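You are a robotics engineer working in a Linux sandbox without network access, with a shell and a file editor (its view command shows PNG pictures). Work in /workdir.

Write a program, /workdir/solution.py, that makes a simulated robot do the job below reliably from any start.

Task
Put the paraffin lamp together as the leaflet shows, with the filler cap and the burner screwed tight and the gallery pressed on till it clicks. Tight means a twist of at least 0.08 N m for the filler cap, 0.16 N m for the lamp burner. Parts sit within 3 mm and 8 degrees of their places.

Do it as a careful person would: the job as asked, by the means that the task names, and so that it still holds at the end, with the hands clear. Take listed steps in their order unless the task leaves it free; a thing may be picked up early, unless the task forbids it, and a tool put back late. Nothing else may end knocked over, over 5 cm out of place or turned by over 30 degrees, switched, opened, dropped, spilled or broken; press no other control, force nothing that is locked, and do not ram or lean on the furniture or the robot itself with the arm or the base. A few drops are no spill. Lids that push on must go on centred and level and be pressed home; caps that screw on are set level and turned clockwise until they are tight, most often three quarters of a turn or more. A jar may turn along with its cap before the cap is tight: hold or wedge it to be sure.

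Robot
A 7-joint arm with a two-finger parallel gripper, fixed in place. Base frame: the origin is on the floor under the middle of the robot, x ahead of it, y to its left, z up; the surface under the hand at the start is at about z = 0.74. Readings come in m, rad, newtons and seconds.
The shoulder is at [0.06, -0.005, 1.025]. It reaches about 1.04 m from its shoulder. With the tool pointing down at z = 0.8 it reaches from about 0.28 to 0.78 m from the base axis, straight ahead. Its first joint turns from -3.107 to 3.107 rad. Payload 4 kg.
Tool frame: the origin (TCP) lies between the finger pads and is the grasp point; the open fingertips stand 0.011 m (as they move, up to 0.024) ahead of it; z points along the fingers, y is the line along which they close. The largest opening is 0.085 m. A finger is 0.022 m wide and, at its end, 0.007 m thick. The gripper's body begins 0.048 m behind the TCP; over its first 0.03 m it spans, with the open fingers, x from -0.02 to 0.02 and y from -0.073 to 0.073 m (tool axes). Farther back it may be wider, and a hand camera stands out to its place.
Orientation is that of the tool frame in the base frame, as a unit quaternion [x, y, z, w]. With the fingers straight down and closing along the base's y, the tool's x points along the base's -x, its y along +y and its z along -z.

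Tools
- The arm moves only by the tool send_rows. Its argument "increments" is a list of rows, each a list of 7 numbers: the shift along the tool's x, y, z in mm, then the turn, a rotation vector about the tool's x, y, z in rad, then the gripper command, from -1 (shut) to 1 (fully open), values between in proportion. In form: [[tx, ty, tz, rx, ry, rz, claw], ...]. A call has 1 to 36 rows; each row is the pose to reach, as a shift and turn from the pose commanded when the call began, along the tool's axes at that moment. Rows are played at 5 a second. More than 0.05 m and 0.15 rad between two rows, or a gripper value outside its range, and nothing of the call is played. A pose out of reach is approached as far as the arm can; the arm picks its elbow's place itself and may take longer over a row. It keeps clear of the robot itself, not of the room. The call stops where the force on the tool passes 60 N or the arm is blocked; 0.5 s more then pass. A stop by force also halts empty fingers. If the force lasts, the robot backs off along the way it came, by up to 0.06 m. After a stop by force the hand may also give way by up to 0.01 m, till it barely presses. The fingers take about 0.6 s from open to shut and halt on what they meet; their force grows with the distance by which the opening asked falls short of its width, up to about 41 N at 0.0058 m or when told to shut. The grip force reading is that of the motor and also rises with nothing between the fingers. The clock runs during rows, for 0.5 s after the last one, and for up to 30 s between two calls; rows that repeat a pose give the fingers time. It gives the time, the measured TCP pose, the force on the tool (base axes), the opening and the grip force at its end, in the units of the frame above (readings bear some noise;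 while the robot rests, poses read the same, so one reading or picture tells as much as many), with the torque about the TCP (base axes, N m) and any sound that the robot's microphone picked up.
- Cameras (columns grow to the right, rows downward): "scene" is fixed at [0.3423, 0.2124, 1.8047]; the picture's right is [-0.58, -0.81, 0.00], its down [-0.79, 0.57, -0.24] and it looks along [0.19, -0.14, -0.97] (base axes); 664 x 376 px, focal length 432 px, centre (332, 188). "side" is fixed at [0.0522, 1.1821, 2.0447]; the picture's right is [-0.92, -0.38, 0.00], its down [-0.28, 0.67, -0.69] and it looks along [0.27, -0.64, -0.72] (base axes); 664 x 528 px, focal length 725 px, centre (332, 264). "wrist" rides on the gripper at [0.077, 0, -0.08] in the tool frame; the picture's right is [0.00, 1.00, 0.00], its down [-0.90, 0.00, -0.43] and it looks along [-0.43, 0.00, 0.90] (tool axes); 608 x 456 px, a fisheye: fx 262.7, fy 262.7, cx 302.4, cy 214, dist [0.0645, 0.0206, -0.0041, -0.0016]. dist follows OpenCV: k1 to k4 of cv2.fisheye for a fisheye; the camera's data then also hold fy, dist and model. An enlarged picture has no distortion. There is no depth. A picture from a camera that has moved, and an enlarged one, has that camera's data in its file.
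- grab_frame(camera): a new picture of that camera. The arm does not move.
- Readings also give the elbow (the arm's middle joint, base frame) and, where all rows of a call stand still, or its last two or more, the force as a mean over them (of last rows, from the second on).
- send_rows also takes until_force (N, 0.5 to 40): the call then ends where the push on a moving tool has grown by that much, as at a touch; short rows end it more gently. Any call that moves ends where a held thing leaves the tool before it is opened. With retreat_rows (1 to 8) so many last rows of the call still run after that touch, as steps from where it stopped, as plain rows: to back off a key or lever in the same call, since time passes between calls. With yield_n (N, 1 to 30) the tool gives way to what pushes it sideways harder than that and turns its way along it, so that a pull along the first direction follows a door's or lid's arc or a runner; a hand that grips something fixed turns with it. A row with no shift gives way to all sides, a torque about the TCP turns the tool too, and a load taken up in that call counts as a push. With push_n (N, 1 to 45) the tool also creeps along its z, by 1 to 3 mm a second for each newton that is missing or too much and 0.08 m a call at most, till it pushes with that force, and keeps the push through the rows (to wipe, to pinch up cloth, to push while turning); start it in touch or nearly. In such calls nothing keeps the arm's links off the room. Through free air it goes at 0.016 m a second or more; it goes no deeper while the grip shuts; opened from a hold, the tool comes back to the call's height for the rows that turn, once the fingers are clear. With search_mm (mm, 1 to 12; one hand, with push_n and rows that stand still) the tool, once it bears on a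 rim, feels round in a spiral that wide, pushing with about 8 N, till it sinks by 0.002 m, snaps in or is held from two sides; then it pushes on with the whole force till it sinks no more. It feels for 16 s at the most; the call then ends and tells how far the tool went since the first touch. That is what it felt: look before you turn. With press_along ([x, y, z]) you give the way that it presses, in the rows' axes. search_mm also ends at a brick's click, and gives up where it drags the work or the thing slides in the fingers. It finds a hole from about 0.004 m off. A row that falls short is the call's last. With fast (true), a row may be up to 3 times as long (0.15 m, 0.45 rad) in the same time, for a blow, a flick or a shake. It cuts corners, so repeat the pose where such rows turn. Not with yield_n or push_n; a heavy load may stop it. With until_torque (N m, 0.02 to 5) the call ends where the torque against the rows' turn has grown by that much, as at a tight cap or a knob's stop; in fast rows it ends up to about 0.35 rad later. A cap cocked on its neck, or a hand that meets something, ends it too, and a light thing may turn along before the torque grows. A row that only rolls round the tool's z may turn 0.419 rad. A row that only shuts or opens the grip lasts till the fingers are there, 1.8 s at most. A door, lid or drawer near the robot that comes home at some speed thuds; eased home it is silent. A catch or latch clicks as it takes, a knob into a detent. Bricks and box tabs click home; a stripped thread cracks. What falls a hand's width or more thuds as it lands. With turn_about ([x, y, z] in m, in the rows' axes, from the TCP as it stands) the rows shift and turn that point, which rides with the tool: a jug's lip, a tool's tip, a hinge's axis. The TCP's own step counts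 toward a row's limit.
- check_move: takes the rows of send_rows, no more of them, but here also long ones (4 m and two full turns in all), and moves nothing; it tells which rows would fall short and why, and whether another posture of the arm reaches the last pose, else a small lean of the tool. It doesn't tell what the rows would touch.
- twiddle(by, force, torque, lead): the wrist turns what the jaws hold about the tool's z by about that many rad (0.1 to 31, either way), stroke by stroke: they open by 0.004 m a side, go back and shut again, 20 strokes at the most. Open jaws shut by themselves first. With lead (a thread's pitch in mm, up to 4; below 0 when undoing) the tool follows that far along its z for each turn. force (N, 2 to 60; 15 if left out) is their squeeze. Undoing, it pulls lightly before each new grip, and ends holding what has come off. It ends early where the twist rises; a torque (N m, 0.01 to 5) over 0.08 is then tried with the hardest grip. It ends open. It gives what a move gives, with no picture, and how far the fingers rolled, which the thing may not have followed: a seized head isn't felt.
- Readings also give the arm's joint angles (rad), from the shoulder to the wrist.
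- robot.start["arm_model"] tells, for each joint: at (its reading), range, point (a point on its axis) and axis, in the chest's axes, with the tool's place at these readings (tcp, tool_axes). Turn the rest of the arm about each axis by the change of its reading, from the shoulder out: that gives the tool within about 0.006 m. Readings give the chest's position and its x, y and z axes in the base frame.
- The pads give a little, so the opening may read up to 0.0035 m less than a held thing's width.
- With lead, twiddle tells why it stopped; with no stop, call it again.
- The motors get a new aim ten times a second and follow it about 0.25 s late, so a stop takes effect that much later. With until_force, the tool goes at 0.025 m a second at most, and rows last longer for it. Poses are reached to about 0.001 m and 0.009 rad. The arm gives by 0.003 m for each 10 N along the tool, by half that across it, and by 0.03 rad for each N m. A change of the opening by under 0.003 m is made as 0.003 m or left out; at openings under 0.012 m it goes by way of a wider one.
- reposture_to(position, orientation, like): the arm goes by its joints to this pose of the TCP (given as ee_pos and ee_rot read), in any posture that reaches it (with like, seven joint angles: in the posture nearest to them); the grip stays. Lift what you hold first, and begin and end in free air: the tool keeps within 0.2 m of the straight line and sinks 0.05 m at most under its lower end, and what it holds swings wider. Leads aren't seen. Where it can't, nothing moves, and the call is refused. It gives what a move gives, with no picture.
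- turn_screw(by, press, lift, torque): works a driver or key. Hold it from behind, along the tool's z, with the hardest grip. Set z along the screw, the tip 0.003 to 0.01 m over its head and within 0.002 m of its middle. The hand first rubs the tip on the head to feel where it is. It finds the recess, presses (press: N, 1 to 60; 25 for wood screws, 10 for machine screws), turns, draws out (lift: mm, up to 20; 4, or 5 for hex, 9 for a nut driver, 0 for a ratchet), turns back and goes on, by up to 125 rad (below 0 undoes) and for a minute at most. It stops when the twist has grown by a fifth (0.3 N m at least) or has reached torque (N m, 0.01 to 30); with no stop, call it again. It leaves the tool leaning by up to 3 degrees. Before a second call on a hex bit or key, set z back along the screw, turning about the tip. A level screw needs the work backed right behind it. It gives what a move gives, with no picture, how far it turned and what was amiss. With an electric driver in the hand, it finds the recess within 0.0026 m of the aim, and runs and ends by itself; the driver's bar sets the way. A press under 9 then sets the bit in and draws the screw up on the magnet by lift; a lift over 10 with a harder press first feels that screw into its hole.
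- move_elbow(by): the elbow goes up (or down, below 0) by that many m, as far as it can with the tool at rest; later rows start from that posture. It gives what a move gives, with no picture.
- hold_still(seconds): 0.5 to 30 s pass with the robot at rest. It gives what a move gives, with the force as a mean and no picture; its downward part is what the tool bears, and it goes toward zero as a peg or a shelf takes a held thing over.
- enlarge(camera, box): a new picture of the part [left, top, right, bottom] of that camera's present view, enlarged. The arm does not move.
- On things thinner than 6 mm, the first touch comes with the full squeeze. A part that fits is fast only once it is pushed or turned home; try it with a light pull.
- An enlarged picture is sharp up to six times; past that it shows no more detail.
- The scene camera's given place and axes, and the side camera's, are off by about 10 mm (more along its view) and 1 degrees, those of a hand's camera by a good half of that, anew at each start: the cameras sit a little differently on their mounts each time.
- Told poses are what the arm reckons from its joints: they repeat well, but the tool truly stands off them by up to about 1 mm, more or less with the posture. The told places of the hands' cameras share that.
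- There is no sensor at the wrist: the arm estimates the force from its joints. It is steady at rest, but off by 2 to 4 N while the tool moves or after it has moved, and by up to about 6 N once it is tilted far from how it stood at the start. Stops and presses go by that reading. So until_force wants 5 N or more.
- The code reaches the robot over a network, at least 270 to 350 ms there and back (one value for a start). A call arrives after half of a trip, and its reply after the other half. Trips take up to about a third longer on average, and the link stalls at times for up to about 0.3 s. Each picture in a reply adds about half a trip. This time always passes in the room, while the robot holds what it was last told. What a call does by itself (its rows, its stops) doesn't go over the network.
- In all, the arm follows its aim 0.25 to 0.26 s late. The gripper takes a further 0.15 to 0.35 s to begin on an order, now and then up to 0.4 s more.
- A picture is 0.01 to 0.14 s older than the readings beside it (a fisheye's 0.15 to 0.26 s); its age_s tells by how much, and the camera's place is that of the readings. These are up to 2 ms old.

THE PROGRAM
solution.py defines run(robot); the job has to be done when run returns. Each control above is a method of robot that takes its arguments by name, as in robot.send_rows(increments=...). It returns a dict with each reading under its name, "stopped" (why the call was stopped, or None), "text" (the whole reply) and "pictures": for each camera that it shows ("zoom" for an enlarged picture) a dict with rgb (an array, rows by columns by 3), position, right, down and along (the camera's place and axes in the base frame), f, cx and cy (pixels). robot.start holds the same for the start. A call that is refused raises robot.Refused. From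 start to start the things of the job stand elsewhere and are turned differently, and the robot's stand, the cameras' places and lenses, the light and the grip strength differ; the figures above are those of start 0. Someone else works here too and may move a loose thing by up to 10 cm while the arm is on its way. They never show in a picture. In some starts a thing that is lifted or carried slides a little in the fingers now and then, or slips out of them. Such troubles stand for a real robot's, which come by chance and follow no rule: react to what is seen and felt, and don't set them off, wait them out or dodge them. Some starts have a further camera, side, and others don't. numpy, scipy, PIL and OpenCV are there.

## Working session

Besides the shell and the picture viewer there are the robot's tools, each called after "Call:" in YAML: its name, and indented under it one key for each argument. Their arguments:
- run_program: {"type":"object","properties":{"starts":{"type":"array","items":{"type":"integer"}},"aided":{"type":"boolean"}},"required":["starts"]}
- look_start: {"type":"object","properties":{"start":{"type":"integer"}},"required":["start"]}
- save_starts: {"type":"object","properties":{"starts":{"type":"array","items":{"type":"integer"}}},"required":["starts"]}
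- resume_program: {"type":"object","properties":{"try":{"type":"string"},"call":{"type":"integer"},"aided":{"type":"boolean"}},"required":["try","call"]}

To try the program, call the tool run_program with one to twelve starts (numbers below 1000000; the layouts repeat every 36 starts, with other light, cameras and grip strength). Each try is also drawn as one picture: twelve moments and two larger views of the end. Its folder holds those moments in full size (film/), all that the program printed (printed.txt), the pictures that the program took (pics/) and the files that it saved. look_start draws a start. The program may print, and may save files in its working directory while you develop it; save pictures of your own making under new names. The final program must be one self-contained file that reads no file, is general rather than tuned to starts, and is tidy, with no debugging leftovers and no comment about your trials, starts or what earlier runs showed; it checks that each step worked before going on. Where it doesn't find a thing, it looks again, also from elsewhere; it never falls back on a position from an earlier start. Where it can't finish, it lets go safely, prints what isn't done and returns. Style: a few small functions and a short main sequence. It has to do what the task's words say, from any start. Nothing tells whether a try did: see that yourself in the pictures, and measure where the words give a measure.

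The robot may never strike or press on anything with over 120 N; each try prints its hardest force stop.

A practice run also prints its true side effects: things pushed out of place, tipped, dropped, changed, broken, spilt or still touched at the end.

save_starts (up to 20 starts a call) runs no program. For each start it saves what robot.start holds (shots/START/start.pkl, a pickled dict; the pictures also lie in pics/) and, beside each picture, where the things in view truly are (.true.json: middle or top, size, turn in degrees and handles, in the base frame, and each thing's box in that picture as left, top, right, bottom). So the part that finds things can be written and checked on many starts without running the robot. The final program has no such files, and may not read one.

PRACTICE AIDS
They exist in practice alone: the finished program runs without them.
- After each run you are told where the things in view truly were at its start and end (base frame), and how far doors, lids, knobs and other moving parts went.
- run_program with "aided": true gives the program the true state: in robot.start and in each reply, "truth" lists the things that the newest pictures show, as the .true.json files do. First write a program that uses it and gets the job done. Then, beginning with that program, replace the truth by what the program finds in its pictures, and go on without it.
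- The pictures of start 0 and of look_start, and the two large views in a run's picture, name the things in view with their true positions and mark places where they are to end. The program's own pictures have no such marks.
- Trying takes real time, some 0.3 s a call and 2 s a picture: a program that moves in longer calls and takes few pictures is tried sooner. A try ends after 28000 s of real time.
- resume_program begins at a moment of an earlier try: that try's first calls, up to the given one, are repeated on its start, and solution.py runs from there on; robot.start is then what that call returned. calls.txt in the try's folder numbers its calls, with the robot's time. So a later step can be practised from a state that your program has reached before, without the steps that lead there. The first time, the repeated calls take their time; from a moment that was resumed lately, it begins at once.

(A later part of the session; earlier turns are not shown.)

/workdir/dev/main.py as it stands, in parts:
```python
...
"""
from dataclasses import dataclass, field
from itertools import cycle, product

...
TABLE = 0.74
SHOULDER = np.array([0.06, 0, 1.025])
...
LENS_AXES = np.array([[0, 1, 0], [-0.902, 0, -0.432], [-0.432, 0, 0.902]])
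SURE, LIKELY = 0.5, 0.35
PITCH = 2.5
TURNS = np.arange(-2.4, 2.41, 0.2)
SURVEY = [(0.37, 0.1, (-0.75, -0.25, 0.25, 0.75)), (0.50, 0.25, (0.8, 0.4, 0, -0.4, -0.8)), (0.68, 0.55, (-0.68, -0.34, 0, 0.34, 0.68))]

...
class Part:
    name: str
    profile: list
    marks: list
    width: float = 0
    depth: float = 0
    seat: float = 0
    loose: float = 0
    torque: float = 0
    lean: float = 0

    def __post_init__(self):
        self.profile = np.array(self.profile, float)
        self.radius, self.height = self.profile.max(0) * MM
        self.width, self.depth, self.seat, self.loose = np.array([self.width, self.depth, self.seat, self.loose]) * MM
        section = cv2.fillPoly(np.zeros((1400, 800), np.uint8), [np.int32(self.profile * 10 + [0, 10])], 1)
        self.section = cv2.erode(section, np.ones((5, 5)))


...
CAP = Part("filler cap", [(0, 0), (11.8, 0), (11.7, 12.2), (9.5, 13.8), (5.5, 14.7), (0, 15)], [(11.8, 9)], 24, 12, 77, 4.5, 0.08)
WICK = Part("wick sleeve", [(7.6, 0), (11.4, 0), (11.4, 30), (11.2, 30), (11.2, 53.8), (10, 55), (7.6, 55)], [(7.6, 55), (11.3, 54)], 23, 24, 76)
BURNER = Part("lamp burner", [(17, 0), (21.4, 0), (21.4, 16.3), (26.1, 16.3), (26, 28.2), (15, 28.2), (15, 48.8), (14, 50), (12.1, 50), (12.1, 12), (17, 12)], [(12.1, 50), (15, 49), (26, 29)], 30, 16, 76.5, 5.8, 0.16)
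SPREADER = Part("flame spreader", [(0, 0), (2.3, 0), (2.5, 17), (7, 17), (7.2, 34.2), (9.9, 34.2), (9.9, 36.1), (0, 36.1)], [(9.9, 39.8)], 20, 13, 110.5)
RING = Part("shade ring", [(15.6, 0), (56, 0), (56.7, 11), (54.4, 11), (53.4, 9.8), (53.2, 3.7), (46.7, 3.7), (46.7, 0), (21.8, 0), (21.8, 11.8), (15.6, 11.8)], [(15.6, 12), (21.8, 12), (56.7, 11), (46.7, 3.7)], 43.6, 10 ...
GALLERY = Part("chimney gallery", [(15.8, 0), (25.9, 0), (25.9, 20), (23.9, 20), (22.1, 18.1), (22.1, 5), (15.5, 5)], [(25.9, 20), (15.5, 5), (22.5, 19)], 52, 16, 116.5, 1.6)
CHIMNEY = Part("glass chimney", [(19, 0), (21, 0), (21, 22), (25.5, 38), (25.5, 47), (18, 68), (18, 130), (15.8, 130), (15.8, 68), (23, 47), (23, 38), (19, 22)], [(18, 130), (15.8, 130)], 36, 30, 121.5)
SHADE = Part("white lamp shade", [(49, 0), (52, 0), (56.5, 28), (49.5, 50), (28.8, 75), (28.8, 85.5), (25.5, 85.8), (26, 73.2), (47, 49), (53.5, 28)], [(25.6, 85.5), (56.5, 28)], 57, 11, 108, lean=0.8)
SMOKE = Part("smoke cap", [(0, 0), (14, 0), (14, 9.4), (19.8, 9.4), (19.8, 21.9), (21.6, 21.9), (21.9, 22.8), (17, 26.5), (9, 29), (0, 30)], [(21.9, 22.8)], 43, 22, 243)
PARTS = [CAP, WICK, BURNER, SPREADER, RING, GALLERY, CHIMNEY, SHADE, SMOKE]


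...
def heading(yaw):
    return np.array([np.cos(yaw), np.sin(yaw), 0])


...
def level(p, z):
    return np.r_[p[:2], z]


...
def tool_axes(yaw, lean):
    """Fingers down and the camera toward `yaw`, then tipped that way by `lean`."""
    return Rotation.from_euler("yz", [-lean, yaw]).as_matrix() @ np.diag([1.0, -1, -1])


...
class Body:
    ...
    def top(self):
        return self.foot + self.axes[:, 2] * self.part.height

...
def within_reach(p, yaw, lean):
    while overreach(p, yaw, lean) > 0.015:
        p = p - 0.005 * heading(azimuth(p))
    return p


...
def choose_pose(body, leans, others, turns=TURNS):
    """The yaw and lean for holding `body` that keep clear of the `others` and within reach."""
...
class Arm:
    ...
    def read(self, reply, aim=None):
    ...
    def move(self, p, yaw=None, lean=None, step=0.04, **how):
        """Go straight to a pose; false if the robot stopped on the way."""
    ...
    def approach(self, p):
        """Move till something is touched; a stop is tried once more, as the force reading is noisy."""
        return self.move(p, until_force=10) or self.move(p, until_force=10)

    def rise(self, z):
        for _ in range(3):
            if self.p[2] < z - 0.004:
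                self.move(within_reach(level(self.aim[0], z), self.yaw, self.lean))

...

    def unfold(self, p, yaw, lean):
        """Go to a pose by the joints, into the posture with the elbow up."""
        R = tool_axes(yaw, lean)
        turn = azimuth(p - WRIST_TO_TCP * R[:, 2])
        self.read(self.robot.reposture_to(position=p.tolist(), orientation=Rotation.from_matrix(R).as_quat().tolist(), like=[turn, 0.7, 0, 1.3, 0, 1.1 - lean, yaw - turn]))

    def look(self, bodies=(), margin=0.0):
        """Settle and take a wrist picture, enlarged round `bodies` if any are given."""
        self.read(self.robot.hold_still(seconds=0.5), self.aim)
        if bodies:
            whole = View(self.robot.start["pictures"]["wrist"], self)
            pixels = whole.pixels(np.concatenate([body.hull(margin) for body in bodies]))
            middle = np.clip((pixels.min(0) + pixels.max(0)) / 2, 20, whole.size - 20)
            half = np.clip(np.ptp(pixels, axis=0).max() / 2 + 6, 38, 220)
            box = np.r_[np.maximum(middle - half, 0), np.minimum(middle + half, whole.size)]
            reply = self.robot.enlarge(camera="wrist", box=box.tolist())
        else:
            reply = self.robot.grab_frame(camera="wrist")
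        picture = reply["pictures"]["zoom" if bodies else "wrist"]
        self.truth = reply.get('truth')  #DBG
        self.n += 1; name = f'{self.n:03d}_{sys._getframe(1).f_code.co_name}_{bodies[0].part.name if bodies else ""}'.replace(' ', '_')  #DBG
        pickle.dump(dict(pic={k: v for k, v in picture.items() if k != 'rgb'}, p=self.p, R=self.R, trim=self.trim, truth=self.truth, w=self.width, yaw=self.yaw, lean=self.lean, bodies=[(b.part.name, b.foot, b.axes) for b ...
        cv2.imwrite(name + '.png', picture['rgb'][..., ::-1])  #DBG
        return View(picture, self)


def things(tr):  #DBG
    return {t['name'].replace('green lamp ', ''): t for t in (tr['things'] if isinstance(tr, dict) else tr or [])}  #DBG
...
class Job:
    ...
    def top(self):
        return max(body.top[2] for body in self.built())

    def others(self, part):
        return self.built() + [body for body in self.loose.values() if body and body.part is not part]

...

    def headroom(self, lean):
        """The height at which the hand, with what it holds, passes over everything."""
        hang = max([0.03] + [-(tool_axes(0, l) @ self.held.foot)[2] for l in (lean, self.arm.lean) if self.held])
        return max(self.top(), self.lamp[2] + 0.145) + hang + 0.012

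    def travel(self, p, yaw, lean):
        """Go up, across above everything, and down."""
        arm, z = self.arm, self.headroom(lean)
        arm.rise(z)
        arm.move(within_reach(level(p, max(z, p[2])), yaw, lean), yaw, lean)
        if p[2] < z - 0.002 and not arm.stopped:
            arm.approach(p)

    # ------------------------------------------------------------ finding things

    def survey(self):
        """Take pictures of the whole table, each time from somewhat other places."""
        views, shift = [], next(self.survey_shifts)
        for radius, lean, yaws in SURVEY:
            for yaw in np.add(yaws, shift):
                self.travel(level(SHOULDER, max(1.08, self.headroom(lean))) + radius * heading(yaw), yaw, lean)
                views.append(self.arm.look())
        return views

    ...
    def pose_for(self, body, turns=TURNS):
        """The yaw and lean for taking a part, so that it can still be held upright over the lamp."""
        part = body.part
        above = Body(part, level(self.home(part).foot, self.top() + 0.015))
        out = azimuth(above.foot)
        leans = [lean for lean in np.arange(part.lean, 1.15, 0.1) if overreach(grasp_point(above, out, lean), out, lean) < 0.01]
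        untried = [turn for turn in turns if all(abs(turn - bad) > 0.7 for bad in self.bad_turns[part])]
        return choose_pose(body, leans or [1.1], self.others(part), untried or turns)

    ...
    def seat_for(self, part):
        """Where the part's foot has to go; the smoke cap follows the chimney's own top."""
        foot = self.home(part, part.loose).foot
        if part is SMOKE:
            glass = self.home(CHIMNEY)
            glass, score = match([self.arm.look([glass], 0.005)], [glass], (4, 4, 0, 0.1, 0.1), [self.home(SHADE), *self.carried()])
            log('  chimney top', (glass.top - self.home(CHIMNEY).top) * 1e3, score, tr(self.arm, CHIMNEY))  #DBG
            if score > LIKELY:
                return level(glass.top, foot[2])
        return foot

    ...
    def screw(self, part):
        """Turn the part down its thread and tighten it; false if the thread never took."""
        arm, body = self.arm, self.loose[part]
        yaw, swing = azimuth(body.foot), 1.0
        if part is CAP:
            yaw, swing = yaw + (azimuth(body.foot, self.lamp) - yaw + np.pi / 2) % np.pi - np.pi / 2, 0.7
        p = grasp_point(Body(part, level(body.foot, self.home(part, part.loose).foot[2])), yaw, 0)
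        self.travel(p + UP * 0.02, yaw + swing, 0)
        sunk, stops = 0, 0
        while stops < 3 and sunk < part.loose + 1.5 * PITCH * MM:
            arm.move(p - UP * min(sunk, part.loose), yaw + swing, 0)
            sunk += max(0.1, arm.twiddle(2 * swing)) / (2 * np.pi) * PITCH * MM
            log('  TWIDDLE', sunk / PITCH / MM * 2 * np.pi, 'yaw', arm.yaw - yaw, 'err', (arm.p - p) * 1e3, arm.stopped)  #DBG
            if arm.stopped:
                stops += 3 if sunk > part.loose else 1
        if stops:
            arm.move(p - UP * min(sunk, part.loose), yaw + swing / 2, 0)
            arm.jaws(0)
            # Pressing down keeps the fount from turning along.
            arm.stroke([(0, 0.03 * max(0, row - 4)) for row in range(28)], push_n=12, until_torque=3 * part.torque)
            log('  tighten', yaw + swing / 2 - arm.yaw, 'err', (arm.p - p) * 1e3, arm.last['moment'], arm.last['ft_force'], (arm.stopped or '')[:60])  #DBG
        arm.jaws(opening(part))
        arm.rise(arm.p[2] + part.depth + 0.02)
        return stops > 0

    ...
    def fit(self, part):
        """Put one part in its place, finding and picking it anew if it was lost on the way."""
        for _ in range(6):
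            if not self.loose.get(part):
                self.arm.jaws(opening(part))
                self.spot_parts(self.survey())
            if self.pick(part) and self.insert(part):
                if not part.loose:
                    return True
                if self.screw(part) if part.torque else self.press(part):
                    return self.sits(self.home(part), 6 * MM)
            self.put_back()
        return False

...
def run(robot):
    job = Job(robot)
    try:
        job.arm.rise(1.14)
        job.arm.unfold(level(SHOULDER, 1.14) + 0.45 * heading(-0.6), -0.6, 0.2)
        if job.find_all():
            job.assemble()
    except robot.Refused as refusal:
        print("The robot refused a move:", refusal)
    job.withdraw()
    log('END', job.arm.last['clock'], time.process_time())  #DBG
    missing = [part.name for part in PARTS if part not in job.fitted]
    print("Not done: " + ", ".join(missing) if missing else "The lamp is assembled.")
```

```bash
cd /workdir && python3 - <<'EOF'
s=open('dev/main.py').read()
def rep(a,b,n=1):
    global s
    assert s.count(a)==n,(a,s.count(a))
    s=s.replace(a,b)
rep("from dataclasses import dataclass, field\n","from contextlib import suppress\nfrom dataclasses import dataclass, field\n")
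rep('''SURE, LIKELY = 0.5, 0.35
PITCH = 2.5
TURNS = np.arange(-2.4, 2.41, 0.2)
SURVEY = [''','''SURE, LIKELY = 0.5, 0.35  # shares of a part's outline that a picture has to show
PITCH = 2.5  # of both threads, mm
TURNS = np.arange(-2.4, 2.41, 0.2)  # the hand's yaws, counted from the line out from the shoulder
# Rows of places to view the table from: distance from the shoulder, lean, yaws.
SURVEY = [''')
rep('''    profile: list
    marks: list
    width: float = 0
    depth: float = 0
    seat: float = 0
    loose: float = 0
    torque: float = 0
    lean: float = 0
''','''    profile: list  # corners (radius, height) of its section
    marks: list  # rims (radius, height) that show from above
    width: float = 0  # where it is gripped
    depth: float = 0  # how far below its top the fingertips go
    seat: float = 0  # height of its foot in the finished lamp
    loose: float = 0  # how much higher it rests before it is screwed or pressed home
    torque: float = 0  # least twist, N m
    lean: float = 0  # least lean of the hand, rad
''')
rep("PARTS = [CAP, WICK, BURNER, SPREADER, RING, GALLERY, CHIMNEY, SHADE, SMOKE]\n","PARTS = [CAP, WICK, BURNER, SPREADER, RING, GALLERY, CHIMNEY, SHADE, SMOKE]  # in the leaflet's order\n")
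a=s.index("    def unfold(self"); b=s.index("    def look(self")
s=s[:a]+'''    def unfold(self):
        """Go up, and by the joints into the posture with the elbow high and the camera facing out."""
        self.rise(1.14)
        for yaw in (-0.6, 0, 0.6):
            p, R = level(SHOULDER, 1.14) + 0.45 * heading(yaw), Rotation.from_matrix(tool_axes(yaw, 0.2))
            with suppress(self.robot.Refused):
                self.read(self.robot.reposture_to(position=p.tolist(), orientation=R.as_quat().tolist(), like=[yaw, 0.7, 0, 1.3, 0, 0.9, 0]))
                return

'''+s[b:]
rep('''        job.arm.rise(1.14)
        job.arm.unfold(level(SHOULDER, 1.14) + 0.45 * heading(-0.6), -0.6, 0.2)
''','''        job.arm.unfold()
''')
a=s.index("    def headroom(self"); b=s.index("    # ------------------------------------------------------------ finding things")
s=s[:a]+'''    def hang(self, lean):
        """How far the hand, with what it holds, reaches below the TCP on its way to this lean."""
        return max([0.03] + [-(tool_axes(0, a) @ self.held.foot)[2] for a in (lean, self.arm.lean) if self.held])

    def headroom(self, lean):
        """The height at which the hand passes over the lamp and the loose parts."""
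        return max(self.top(), self.lamp[2] + 0.145) + self.hang(lean) + 0.012

    def travel(self, p, yaw, lean):
        """Go up, across above everything, and down."""
        arm, z = self.arm, max(self.headroom(lean), p[2])
        arm.rise(z)
        arm.move(within_reach(level(p, z), yaw, lean), yaw, lean)
        if p[2] < z - 0.002 and not arm.stopped:
            arm.approach(p)

'''+s[b:]
rep("level(SHOULDER, max(1.08, self.headroom(lean))) + radius","level(SHOULDER, TABLE + 0.31 + self.hang(lean)) + radius")
rep('''        untried = [turn for turn in turns if all(abs(turn - bad) > 0.7 for bad in self.bad_turns[part])]
        return choose_pose(body, leans or [1.1], self.others(part), untried or turns)''','''        hopeful = [turn for turn in turns if sum(abs(turn - bad) < 0.7 for bad in self.bad_turns[part]) < 2]
        return choose_pose(body, leans or [1.1], self.others(part), hopeful or turns)''')
rep('''the smoke cap follows the chimney's own top."""''','''the smoke cap meets the chimney's own top halfway."""''')
rep("return level(glass.top, foot[2])","return level((glass.top + foot) / 2, foot[2])")
rep("until_torque=3 * part.torque","until_torque=4 * part.torque")
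rep("        for _ in range(6):\n            if not self.loose.get(part):","        for _ in range(8):\n            if not self.loose.get(part):")
rep('''def things(tr):  #DBG''','''def things(tr):  #DBG''')
open('dev/main.py','w').write(s)
EOF
grep -v '#DBG' dev/main.py | sed -n 345,700p
```

```text
            self.aim = self.p, self.R
        else:
            drift = Rotation.from_matrix(aim[1].T @ self.R).as_rotvec()
            self.aim = aim[0] + 0.1 * (self.p - aim[0]), aim[1] @ Rotation.from_rotvec(0.1 * drift).as_matrix()
        if aim is None or self.stopped:
            turn = np.arctan2(self.R[0, 1], -self.R[1, 1]) - azimuth(self.p)
            self.yaw = azimuth(self.p) + (turn + np.pi) % (2 * np.pi) - np.pi
            self.lean = np.arctan2(self.R[2, 0], -self.R[2, 2])
        return reply

    def move(self, p, yaw=None, lean=None, step=0.04, **how):
        """Go straight to a pose; false if the robot stopped on the way."""
        start = np.r_[self.aim[0], self.yaw, self.lean]
        goal = np.r_[p, self.yaw if yaw is None else yaw, self.lean if lean is None else lean]
        count = int(np.ceil(max(1, np.linalg.norm((goal - start)[:3]) / step, np.linalg.norm((goal - start)[3:]) / 0.12)))
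        path = np.linspace(start, goal, count + 1)[1:]
        for first in range(0, count, 24):
            (origin, axes), rows = self.aim, []
            for pose in path[first:first + 24]:
                turn = Rotation.from_matrix(axes.T @ tool_axes(*pose[3:])).as_rotvec()
                rows.append([*(axes.T @ (pose[:3] - origin) / MM).tolist(), *turn.tolist(), self.claw])
            self.yaw, self.lean = pose[3:]
            self.read(self.robot.send_rows(increments=rows, **how), (pose[:3], tool_axes(*pose[3:])))
            if self.stopped:
                return False
        return True

    def approach(self, p):
        """Move till something is touched; a stop is tried once more, as the force reading is noisy."""
        return self.move(p, until_force=10) or self.move(p, until_force=10)

    def rise(self, z):
        for _ in range(3):
            if self.p[2] < z - 0.004:
                self.move(within_reach(level(self.aim[0], z), self.yaw, self.lean))

    def stroke(self, steps, **how):
        """Play rows that only advance (mm) and roll along the fingers."""
        rows = [[0, 0, advance, 0, 0, roll, self.claw] for advance, roll in steps]
        return self.read(self.robot.send_rows(increments=rows, **how), None if how else self.aim)

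    def jaws(self, width):
        self.claw = float(np.clip(2 * width / OPEN - 1, -1, 1))
        self.stroke([(0, 0)])

    def twiddle(self, angle):
        """One clockwise stroke on a thread; gives the angle that the fingers rolled."""
        reply = self.read(self.robot.twiddle(by=angle, force=20, torque=0.16, lead=PITCH))
        self.claw = min(1, 2 * self.width / OPEN - 1)
        return reply["fingers rolled"]

    def unfold(self):
        """Go up, and by the joints into the posture with the elbow high and the camera facing out."""
        self.rise(1.14)
        for yaw in (-0.6, 0, 0.6):
            p, R = level(SHOULDER, 1.14) + 0.45 * heading(yaw), Rotation.from_matrix(tool_axes(yaw, 0.2))
            with suppress(self.robot.Refused):
                self.read(self.robot.reposture_to(position=p.tolist(), orientation=R.as_quat().tolist(), like=[yaw, 0.7, 0, 1.3, 0, 0.9, 0]))
                return

    def look(self, bodies=(), margin=0.0):
        """Settle and take a wrist picture, enlarged round `bodies` if any are given."""
        self.read(self.robot.hold_still(seconds=0.5), self.aim)
        if bodies:
            whole = View(self.robot.start["pictures"]["wrist"], self)
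            pixels = whole.pixels(np.concatenate([body.hull(margin) for body in bodies]))
            middle = np.clip((pixels.min(0) + pixels.max(0)) / 2, 20, whole.size - 20)
            half = np.clip(np.ptp(pixels, axis=0).max() / 2 + 6, 38, 220)
            box = np.r_[np.maximum(middle - half, 0), np.minimum(middle + half, whole.size)]
            reply = self.robot.enlarge(camera="wrist", box=box.tolist())
        else:
            reply = self.robot.grab_frame(camera="wrist")
        picture = reply["pictures"]["zoom" if bodies else "wrist"]
        return View(picture, self)


# ---------------------------------------------------------------- the job

class Job:
    """What is known of the table: the lamp, the parts fitted, those still loose and the one held."""

    def __init__(self, robot):
        self.arm = Arm(robot)
        self.lamp, self.filler = UP * TABLE, np.zeros(3)
        self.fitted, self.loose, self.held = [], {}, None
        self.misses = {part: [] for part in [FOUNT, *PARTS]}
        self.bad_turns = {part: [] for part in PARTS}
        self.survey_shifts = cycle((0, 0.15, -0.15))

    def home(self, part, rise=0.0):
        return Body(part, self.lamp + (self.filler if part is CAP else 0) + UP * (part.seat + rise))

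    def built(self):
        return [self.home(part) for part in [FOUNT, *self.fitted]]

    def top(self):
        return max(body.top[2] for body in self.built())

    def others(self, part):
        return self.built() + [body for body in self.loose.values() if body and body.part is not part]

    def carried(self):
        return [self.held.moved(self.arm.p, self.arm.R)] if self.held else []

    def hang(self, lean):
        """How far the hand, with what it holds, reaches below the TCP on its way to this lean."""
        return max([0.03] + [-(tool_axes(0, a) @ self.held.foot)[2] for a in (lean, self.arm.lean) if self.held])

    def headroom(self, lean):
        """The height at which the hand passes over the lamp and the loose parts."""
        return max(self.top(), self.lamp[2] + 0.145) + self.hang(lean) + 0.012

    def travel(self, p, yaw, lean):
        """Go up, across above everything, and down."""
        arm, z = self.arm, max(self.headroom(lean), p[2])
        arm.rise(z)
        arm.move(within_reach(level(p, z), yaw, lean), yaw, lean)
        if p[2] < z - 0.002 and not arm.stopped:
            arm.approach(p)

    # ------------------------------------------------------------ finding things

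    def survey(self):
        """Take pictures of the whole table, each time from somewhat other places."""
        views, shift = [], next(self.survey_shifts)
        for radius, lean, yaws in SURVEY:
            for yaw in np.add(yaws, shift):
                self.travel(level(SHOULDER, TABLE + 0.31 + self.hang(lean)) + radius * heading(yaw), yaw, lean)
                views.append(self.arm.look())
        return views

    def spot_parts(self, views):
        for view in views:
            view.correct(self.arm.trim)
        taken = [(self.lamp, FOUNT.radius + 0.011)]
        for part in (SHADE, RING, BURNER, SMOKE, GALLERY, WICK, SPREADER, CAP, CHIMNEY):
            if part not in self.fitted:
                self.loose[part] = spot(views, part, self.lamp[2], taken + self.misses[part])
                taken.append((self.loose[part].foot, part.radius + 0.011))

    def calibrate(self, fount):
        """Look at the fount from all round to learn its place and how the camera sits on the hand."""
        arm, yaw, top = self.arm, azimuth(fount.foot), fount.foot + UP * 0.19
        out, side = heading(yaw), heading(yaw + np.pi / 2)
        poses = [(top + UP * 0.06 - 0.04 * out, 0, 0), (top, 1.9, 0), (top, 0, 0), (top, -1.9, 0), (top - 0.077 * out + 0.05 * side, 0, 0), (top - 0.077 * out - 0.05 * side, 0, 0), (top - 0.05 * out, 0, 0.7)]
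        views, seen = [], []
        for p, turn, lean in poses:
            self.travel(p, yaw + turn, lean)
            view = arm.look([fount], 0.02)
            fount, score = match([view], [fount], (16, 16, 12, 0, 0), step=1.5)
            if score < SURE:
                return False
            views.append(view)
            seen.append(view.axes @ (fount.foot + UP * 0.085 - view.eye))

        def misfit(x):
            for view in views:
                view.correct(x[:6])
            gaps = [view.eye + ray @ view.axes - UP * 0.085 - x[6:] for view, ray in zip(views, seen)]
            return np.r_[np.ravel(gaps) / (0.3 * MM), x[:3] / 0.006, x[3:6] / 0.012]

        x = least_squares(misfit, np.r_[arm.trim, fount.foot], x_scale=0.01, loss="soft_l1").x
        if abs(misfit(x)).max() > 6:
            return False
        arm.trim, self.lamp = x[:6], x[6:]
        return self.find_filler(views[0])

    def find_filler(self, view):
        spots = self.lamp + 0.048 * np.array([heading(a) for a in np.arange(0, 2 * np.pi, 0.12)])
        neck, score = max((match([view], [Body(NECK, p)], (3, 3, 0, 0, 0), self.carried()) for p in spots), key=lambda f: f[1])
        self.filler = neck.foot - self.lamp
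        return score > SURE

    def find_all(self):
        for _ in range(3):
            views = self.survey()
            fount = spot(views, FOUNT, TABLE, self.misses[FOUNT])
            if self.calibrate(fount):
                self.spot_parts(views)
                return True
            self.misses[FOUNT].append((fount.foot, 0.01))
        return False

    def find_lamp(self):
        """Measure the lamp's place anew; if it isn't there, search the table for it."""
        view = self.arm.look(self.built(), 0.01)
        fount, score = match([view], self.built(), (10, 10, 0, 0, 0), self.carried())
        if score < SURE:
            widest = self.home(SHADE if SHADE in self.fitted else FOUNT)
            self.lamp = level(spot(self.survey(), widest.part, widest.foot[2], []).foot, self.lamp[2])
            return False
        self.lamp = fount.foot
        return bool(self.fitted) or self.find_filler(view)

    def sits(self, want, slack):
        """Look, from up to three sides, whether a part stands upright where it is wanted."""
        arm, part, views = self.arm, want.part, []
        for side in (0, 0.035, -0.07):
            if side:
                self.travel(arm.aim[0] + side * heading(arm.yaw + np.pi / 2) + UP * 0.02, arm.yaw, arm.lean)
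            views.append(arm.look([want], 0.012))
            body, score = match(views, [want], (5, 5, 7, 0.1, 0.1), self.built())
            self.loose[part] = Body(part, body.top - UP * part.height) if score > SURE else None
            off = body.foot - want.foot
            if score > SURE and np.hypot(*off[:2]) < slack and abs(off[2]) < 2 * MM and body.axes[2, 2] > np.cos(0.07):
                return True
        return False

    # ------------------------------------------------------------ handling parts

    def pose_for(self, body, turns=TURNS):
        """The yaw and lean for taking a part, so that it can still be held upright over the lamp."""
        part = body.part
        above = Body(part, level(self.home(part).foot, self.top() + 0.015))
        out = azimuth(above.foot)
        leans = [lean for lean in np.arange(part.lean, 1.15, 0.1) if overreach(grasp_point(above, out, lean), out, lean) < 0.01]
        hopeful = [turn for turn in turns if sum(abs(turn - bad) < 0.7 for bad in self.bad_turns[part]) < 2]
        return choose_pose(body, leans or [1.1], self.others(part), hopeful or turns)

    def pick(self, part):
        """Look at a loose part from above and take it, the shade ring between its spokes."""
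        guess, aside = self.loose.pop(part), 0
        yaw, lean = self.pose_for(guess)
        over = guess.top + UP * 0.16 - tool_axes(yaw, lean) @ LENS
        self.travel(within_reach(level(over, max(over[2], self.lamp[2] + 0.18)), yaw, lean), yaw, lean)
        view = self.arm.look([guess], 0.015)
        body, score = match([view], [guess], (14, 14, 3, 0, 0), self.built())
        if score < SURE:
            self.misses[part].append((guess.foot, 0.01))
            return False
        if part is RING:
            spoke = find_spoke(view, body)
            yaw, lean = self.pose_for(body, (spoke - azimuth(body.foot)) % (np.pi / 3) + np.arange(-2, 2) * np.pi / 3)
            aside = 0.004 * np.cos(3 * (yaw - spoke)) * heading(yaw)
        return self.grip(body, view, yaw, lean, aside)

    def grip(self, body, first_view, yaw, lean, aside):
        """Close in on a part by two more looks, grip it and lift it clear of what it stood on."""
        arm, part = self.arm, body.part
        arm.jaws(opening(part))
        hover = grasp_point(body, yaw, lean) + aside + UP * (part.depth + 0.015)
        arm.move(within_reach(level(hover, arm.aim[0][2]), yaw, lean), yaw, lean)
        arm.approach(hover)
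        view = arm.look([body], 0.008)
        foot = match([first_view, view], [body], (4, 4, 6, 0, 0), self.built())[0].foot
        body, score = match([view], [Body(part, level(foot, max(foot[2], self.lamp[2])))], (3, 3, 0, 0, 0), self.built())
        if score > LIKELY:
            arm.approach(grasp_point(body, yaw, lean) + aside)
            body, score = match([arm.look([body], 0.005)], [body], (3, 3, 0, 0, 0), self.built())
        if score > LIKELY and arm.p[2] < grasp_point(body, yaw, lean)[2] + 0.003:
            arm.jaws(0)
        if abs(arm.width + MM - part.width) > 3 * MM:
            self.bad_turns[part].append(yaw - azimuth(body.foot))
            return False
        self.loose[part] = body
        self.held = Body(part, body.foot - arm.p, tool_axes(yaw, 0) * [1, -1, -1]).moved(np.zeros(3), arm.R.T)
        arm.move(arm.aim[0] + UP * 0.035)
        return self.holds()

    def holds(self):
        """Whether the part is still between the fingers; if not, it has to be looked for again."""
        if self.arm.width < self.held.part.width - 5 * MM:
            del self.loose[self.held.part]
            self.held = None
        return bool(self.held)

    def check_hold(self):
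        """Measure how the part sits in the fingers now; false if it has slipped out."""
        arm, part = self.arm, self.held.part
        view = arm.look(self.carried(), 0.011)
        if not self.holds():
            return False
        body, score = match([view], self.carried(), (4, 0.1, part.depth / MM, 0.1, 10), self.built(), step=1.1, play=(5, 5, 40, 10, 10))
        self.held = body.moved(-arm.p).moved(np.zeros(3), arm.R.T)
        return True

    def holding_pose(self, foot, yaw):
        """The hand's pose that stands the held part upright on `foot`."""
        lean = np.arctan2(self.held.axes[0, 2], -self.held.axes[2, 2])
        return foot - tool_axes(yaw, lean) @ self.held.foot, yaw, lean

    def lower(self, foot):
        """Feel the held part down onto `foot`; false if it came to rest higher up, or is gone."""
        arm, yaw = self.arm, self.arm.yaw
        if arm.move(*self.holding_pose(foot + UP * 0.003, yaw), step=0.0025, until_force=7):
            arm.move(*self.holding_pose(foot - UP * 0.003, yaw), step=0.0006, until_force=6)
        return self.check_hold() and self.carried()[0].foot[2] < foot[2] + 3 * MM

    def let_go(self):
        arm, part = self.arm, self.held.part
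        self.loose[part], self.held = self.carried()[0], None
        arm.jaws(opening(part))
        arm.rise(arm.p[2] + (0.08 if part is SHADE else part.depth + 0.02))

    def put_back(self):
        """Set what is held down where it was taken from."""
        if self.held:
            place = self.loose[self.held.part]
            yaw = choose_pose(place, [max(0, self.arm.lean)], self.others(place.part))[0]
            self.travel(*self.holding_pose(place.foot + UP * 0.04, yaw))
            self.lower(place.foot)
        if self.held:
            self.let_go()

    def seat_for(self, part):
        """Where the part's foot has to go; the smoke cap meets the chimney's own top halfway."""
        foot = self.home(part, part.loose).foot
        if part is SMOKE:
            glass = self.home(CHIMNEY)
            glass, score = match([self.arm.look([glass], 0.005)], [glass], (4, 4, 0, 0.1, 0.1), [self.home(SHADE), *self.carried()])
            if score > LIKELY:
                return level((glass.top + foot) / 2, foot[2])
        return foot

    def insert(self, part):
        """Carry the held part to the lamp and set it in its place, a little aside if it catches."""
        for nudge in ((0, 0), (0, 0), (1.2, 0), (-1.2, 0), (0, 1.2), (0, -1.2)):
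            goal = self.home(part, part.loose)
            yaw = choose_pose(goal, [max(0, self.arm.lean)], self.others(part))[0] if part is CAP else azimuth(goal.foot)
            back = 0 if part is SHADE else part.radius + 0.04
            self.travel(*self.holding_pose(level(goal.foot, self.top() + 0.012) - back * heading(yaw), yaw))
            if self.check_hold() and self.find_lamp():
                seat = self.seat_for(part)
                foot = seat + np.r_[nudge, 0] * MM
                self.arm.move(*self.holding_pose(level(foot, self.top() + 0.012), yaw))
                if self.lower(foot):
                    self.let_go()
                    return self.sits(Body(part, seat), 3 * MM)
            if not self.held:
                break
        return False

    def screw(self, part):
        """Turn the part down its thread and tighten it; false if the thread never took."""
        arm, body = self.arm, self.loose[part]
        yaw, swing = azimuth(body.foot), 1.0
        if part is CAP:
            yaw, swing = yaw + (azimuth(body.foot, self.lamp) - yaw + np.pi / 2) % np.pi - np.pi / 2, 0.7
        p = grasp_point(Body(part, level(body.foot, self.home(part, part.loose).foot[2])), yaw, 0)
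        self.travel(p + UP * 0.02, yaw + swing, 0)
        sunk, stops = 0, 0
        while stops < 3 and sunk < part.loose + 1.5 * PITCH * MM:
            arm.move(p - UP * min(sunk, part.loose), yaw + swing, 0)
            sunk += max(0.1, arm.twiddle(2 * swing)) / (2 * np.pi) * PITCH * MM
            if arm.stopped:
                stops += 3 if sunk > part.loose else 1
        if stops:
            arm.move(p - UP * min(sunk, part.loose), yaw + swing / 2, 0)
            arm.jaws(0)
            # Pressing down keeps the fount from turning along.
            arm.stroke([(0, 0.03 * max(0, row - 4)) for row in range(28)], push_n=12, until_torque=4 * part.torque)
        arm.jaws(opening(part))
        arm.rise(arm.p[2] + part.depth + 0.02)
        return stops > 0

    def press(self, part):
```

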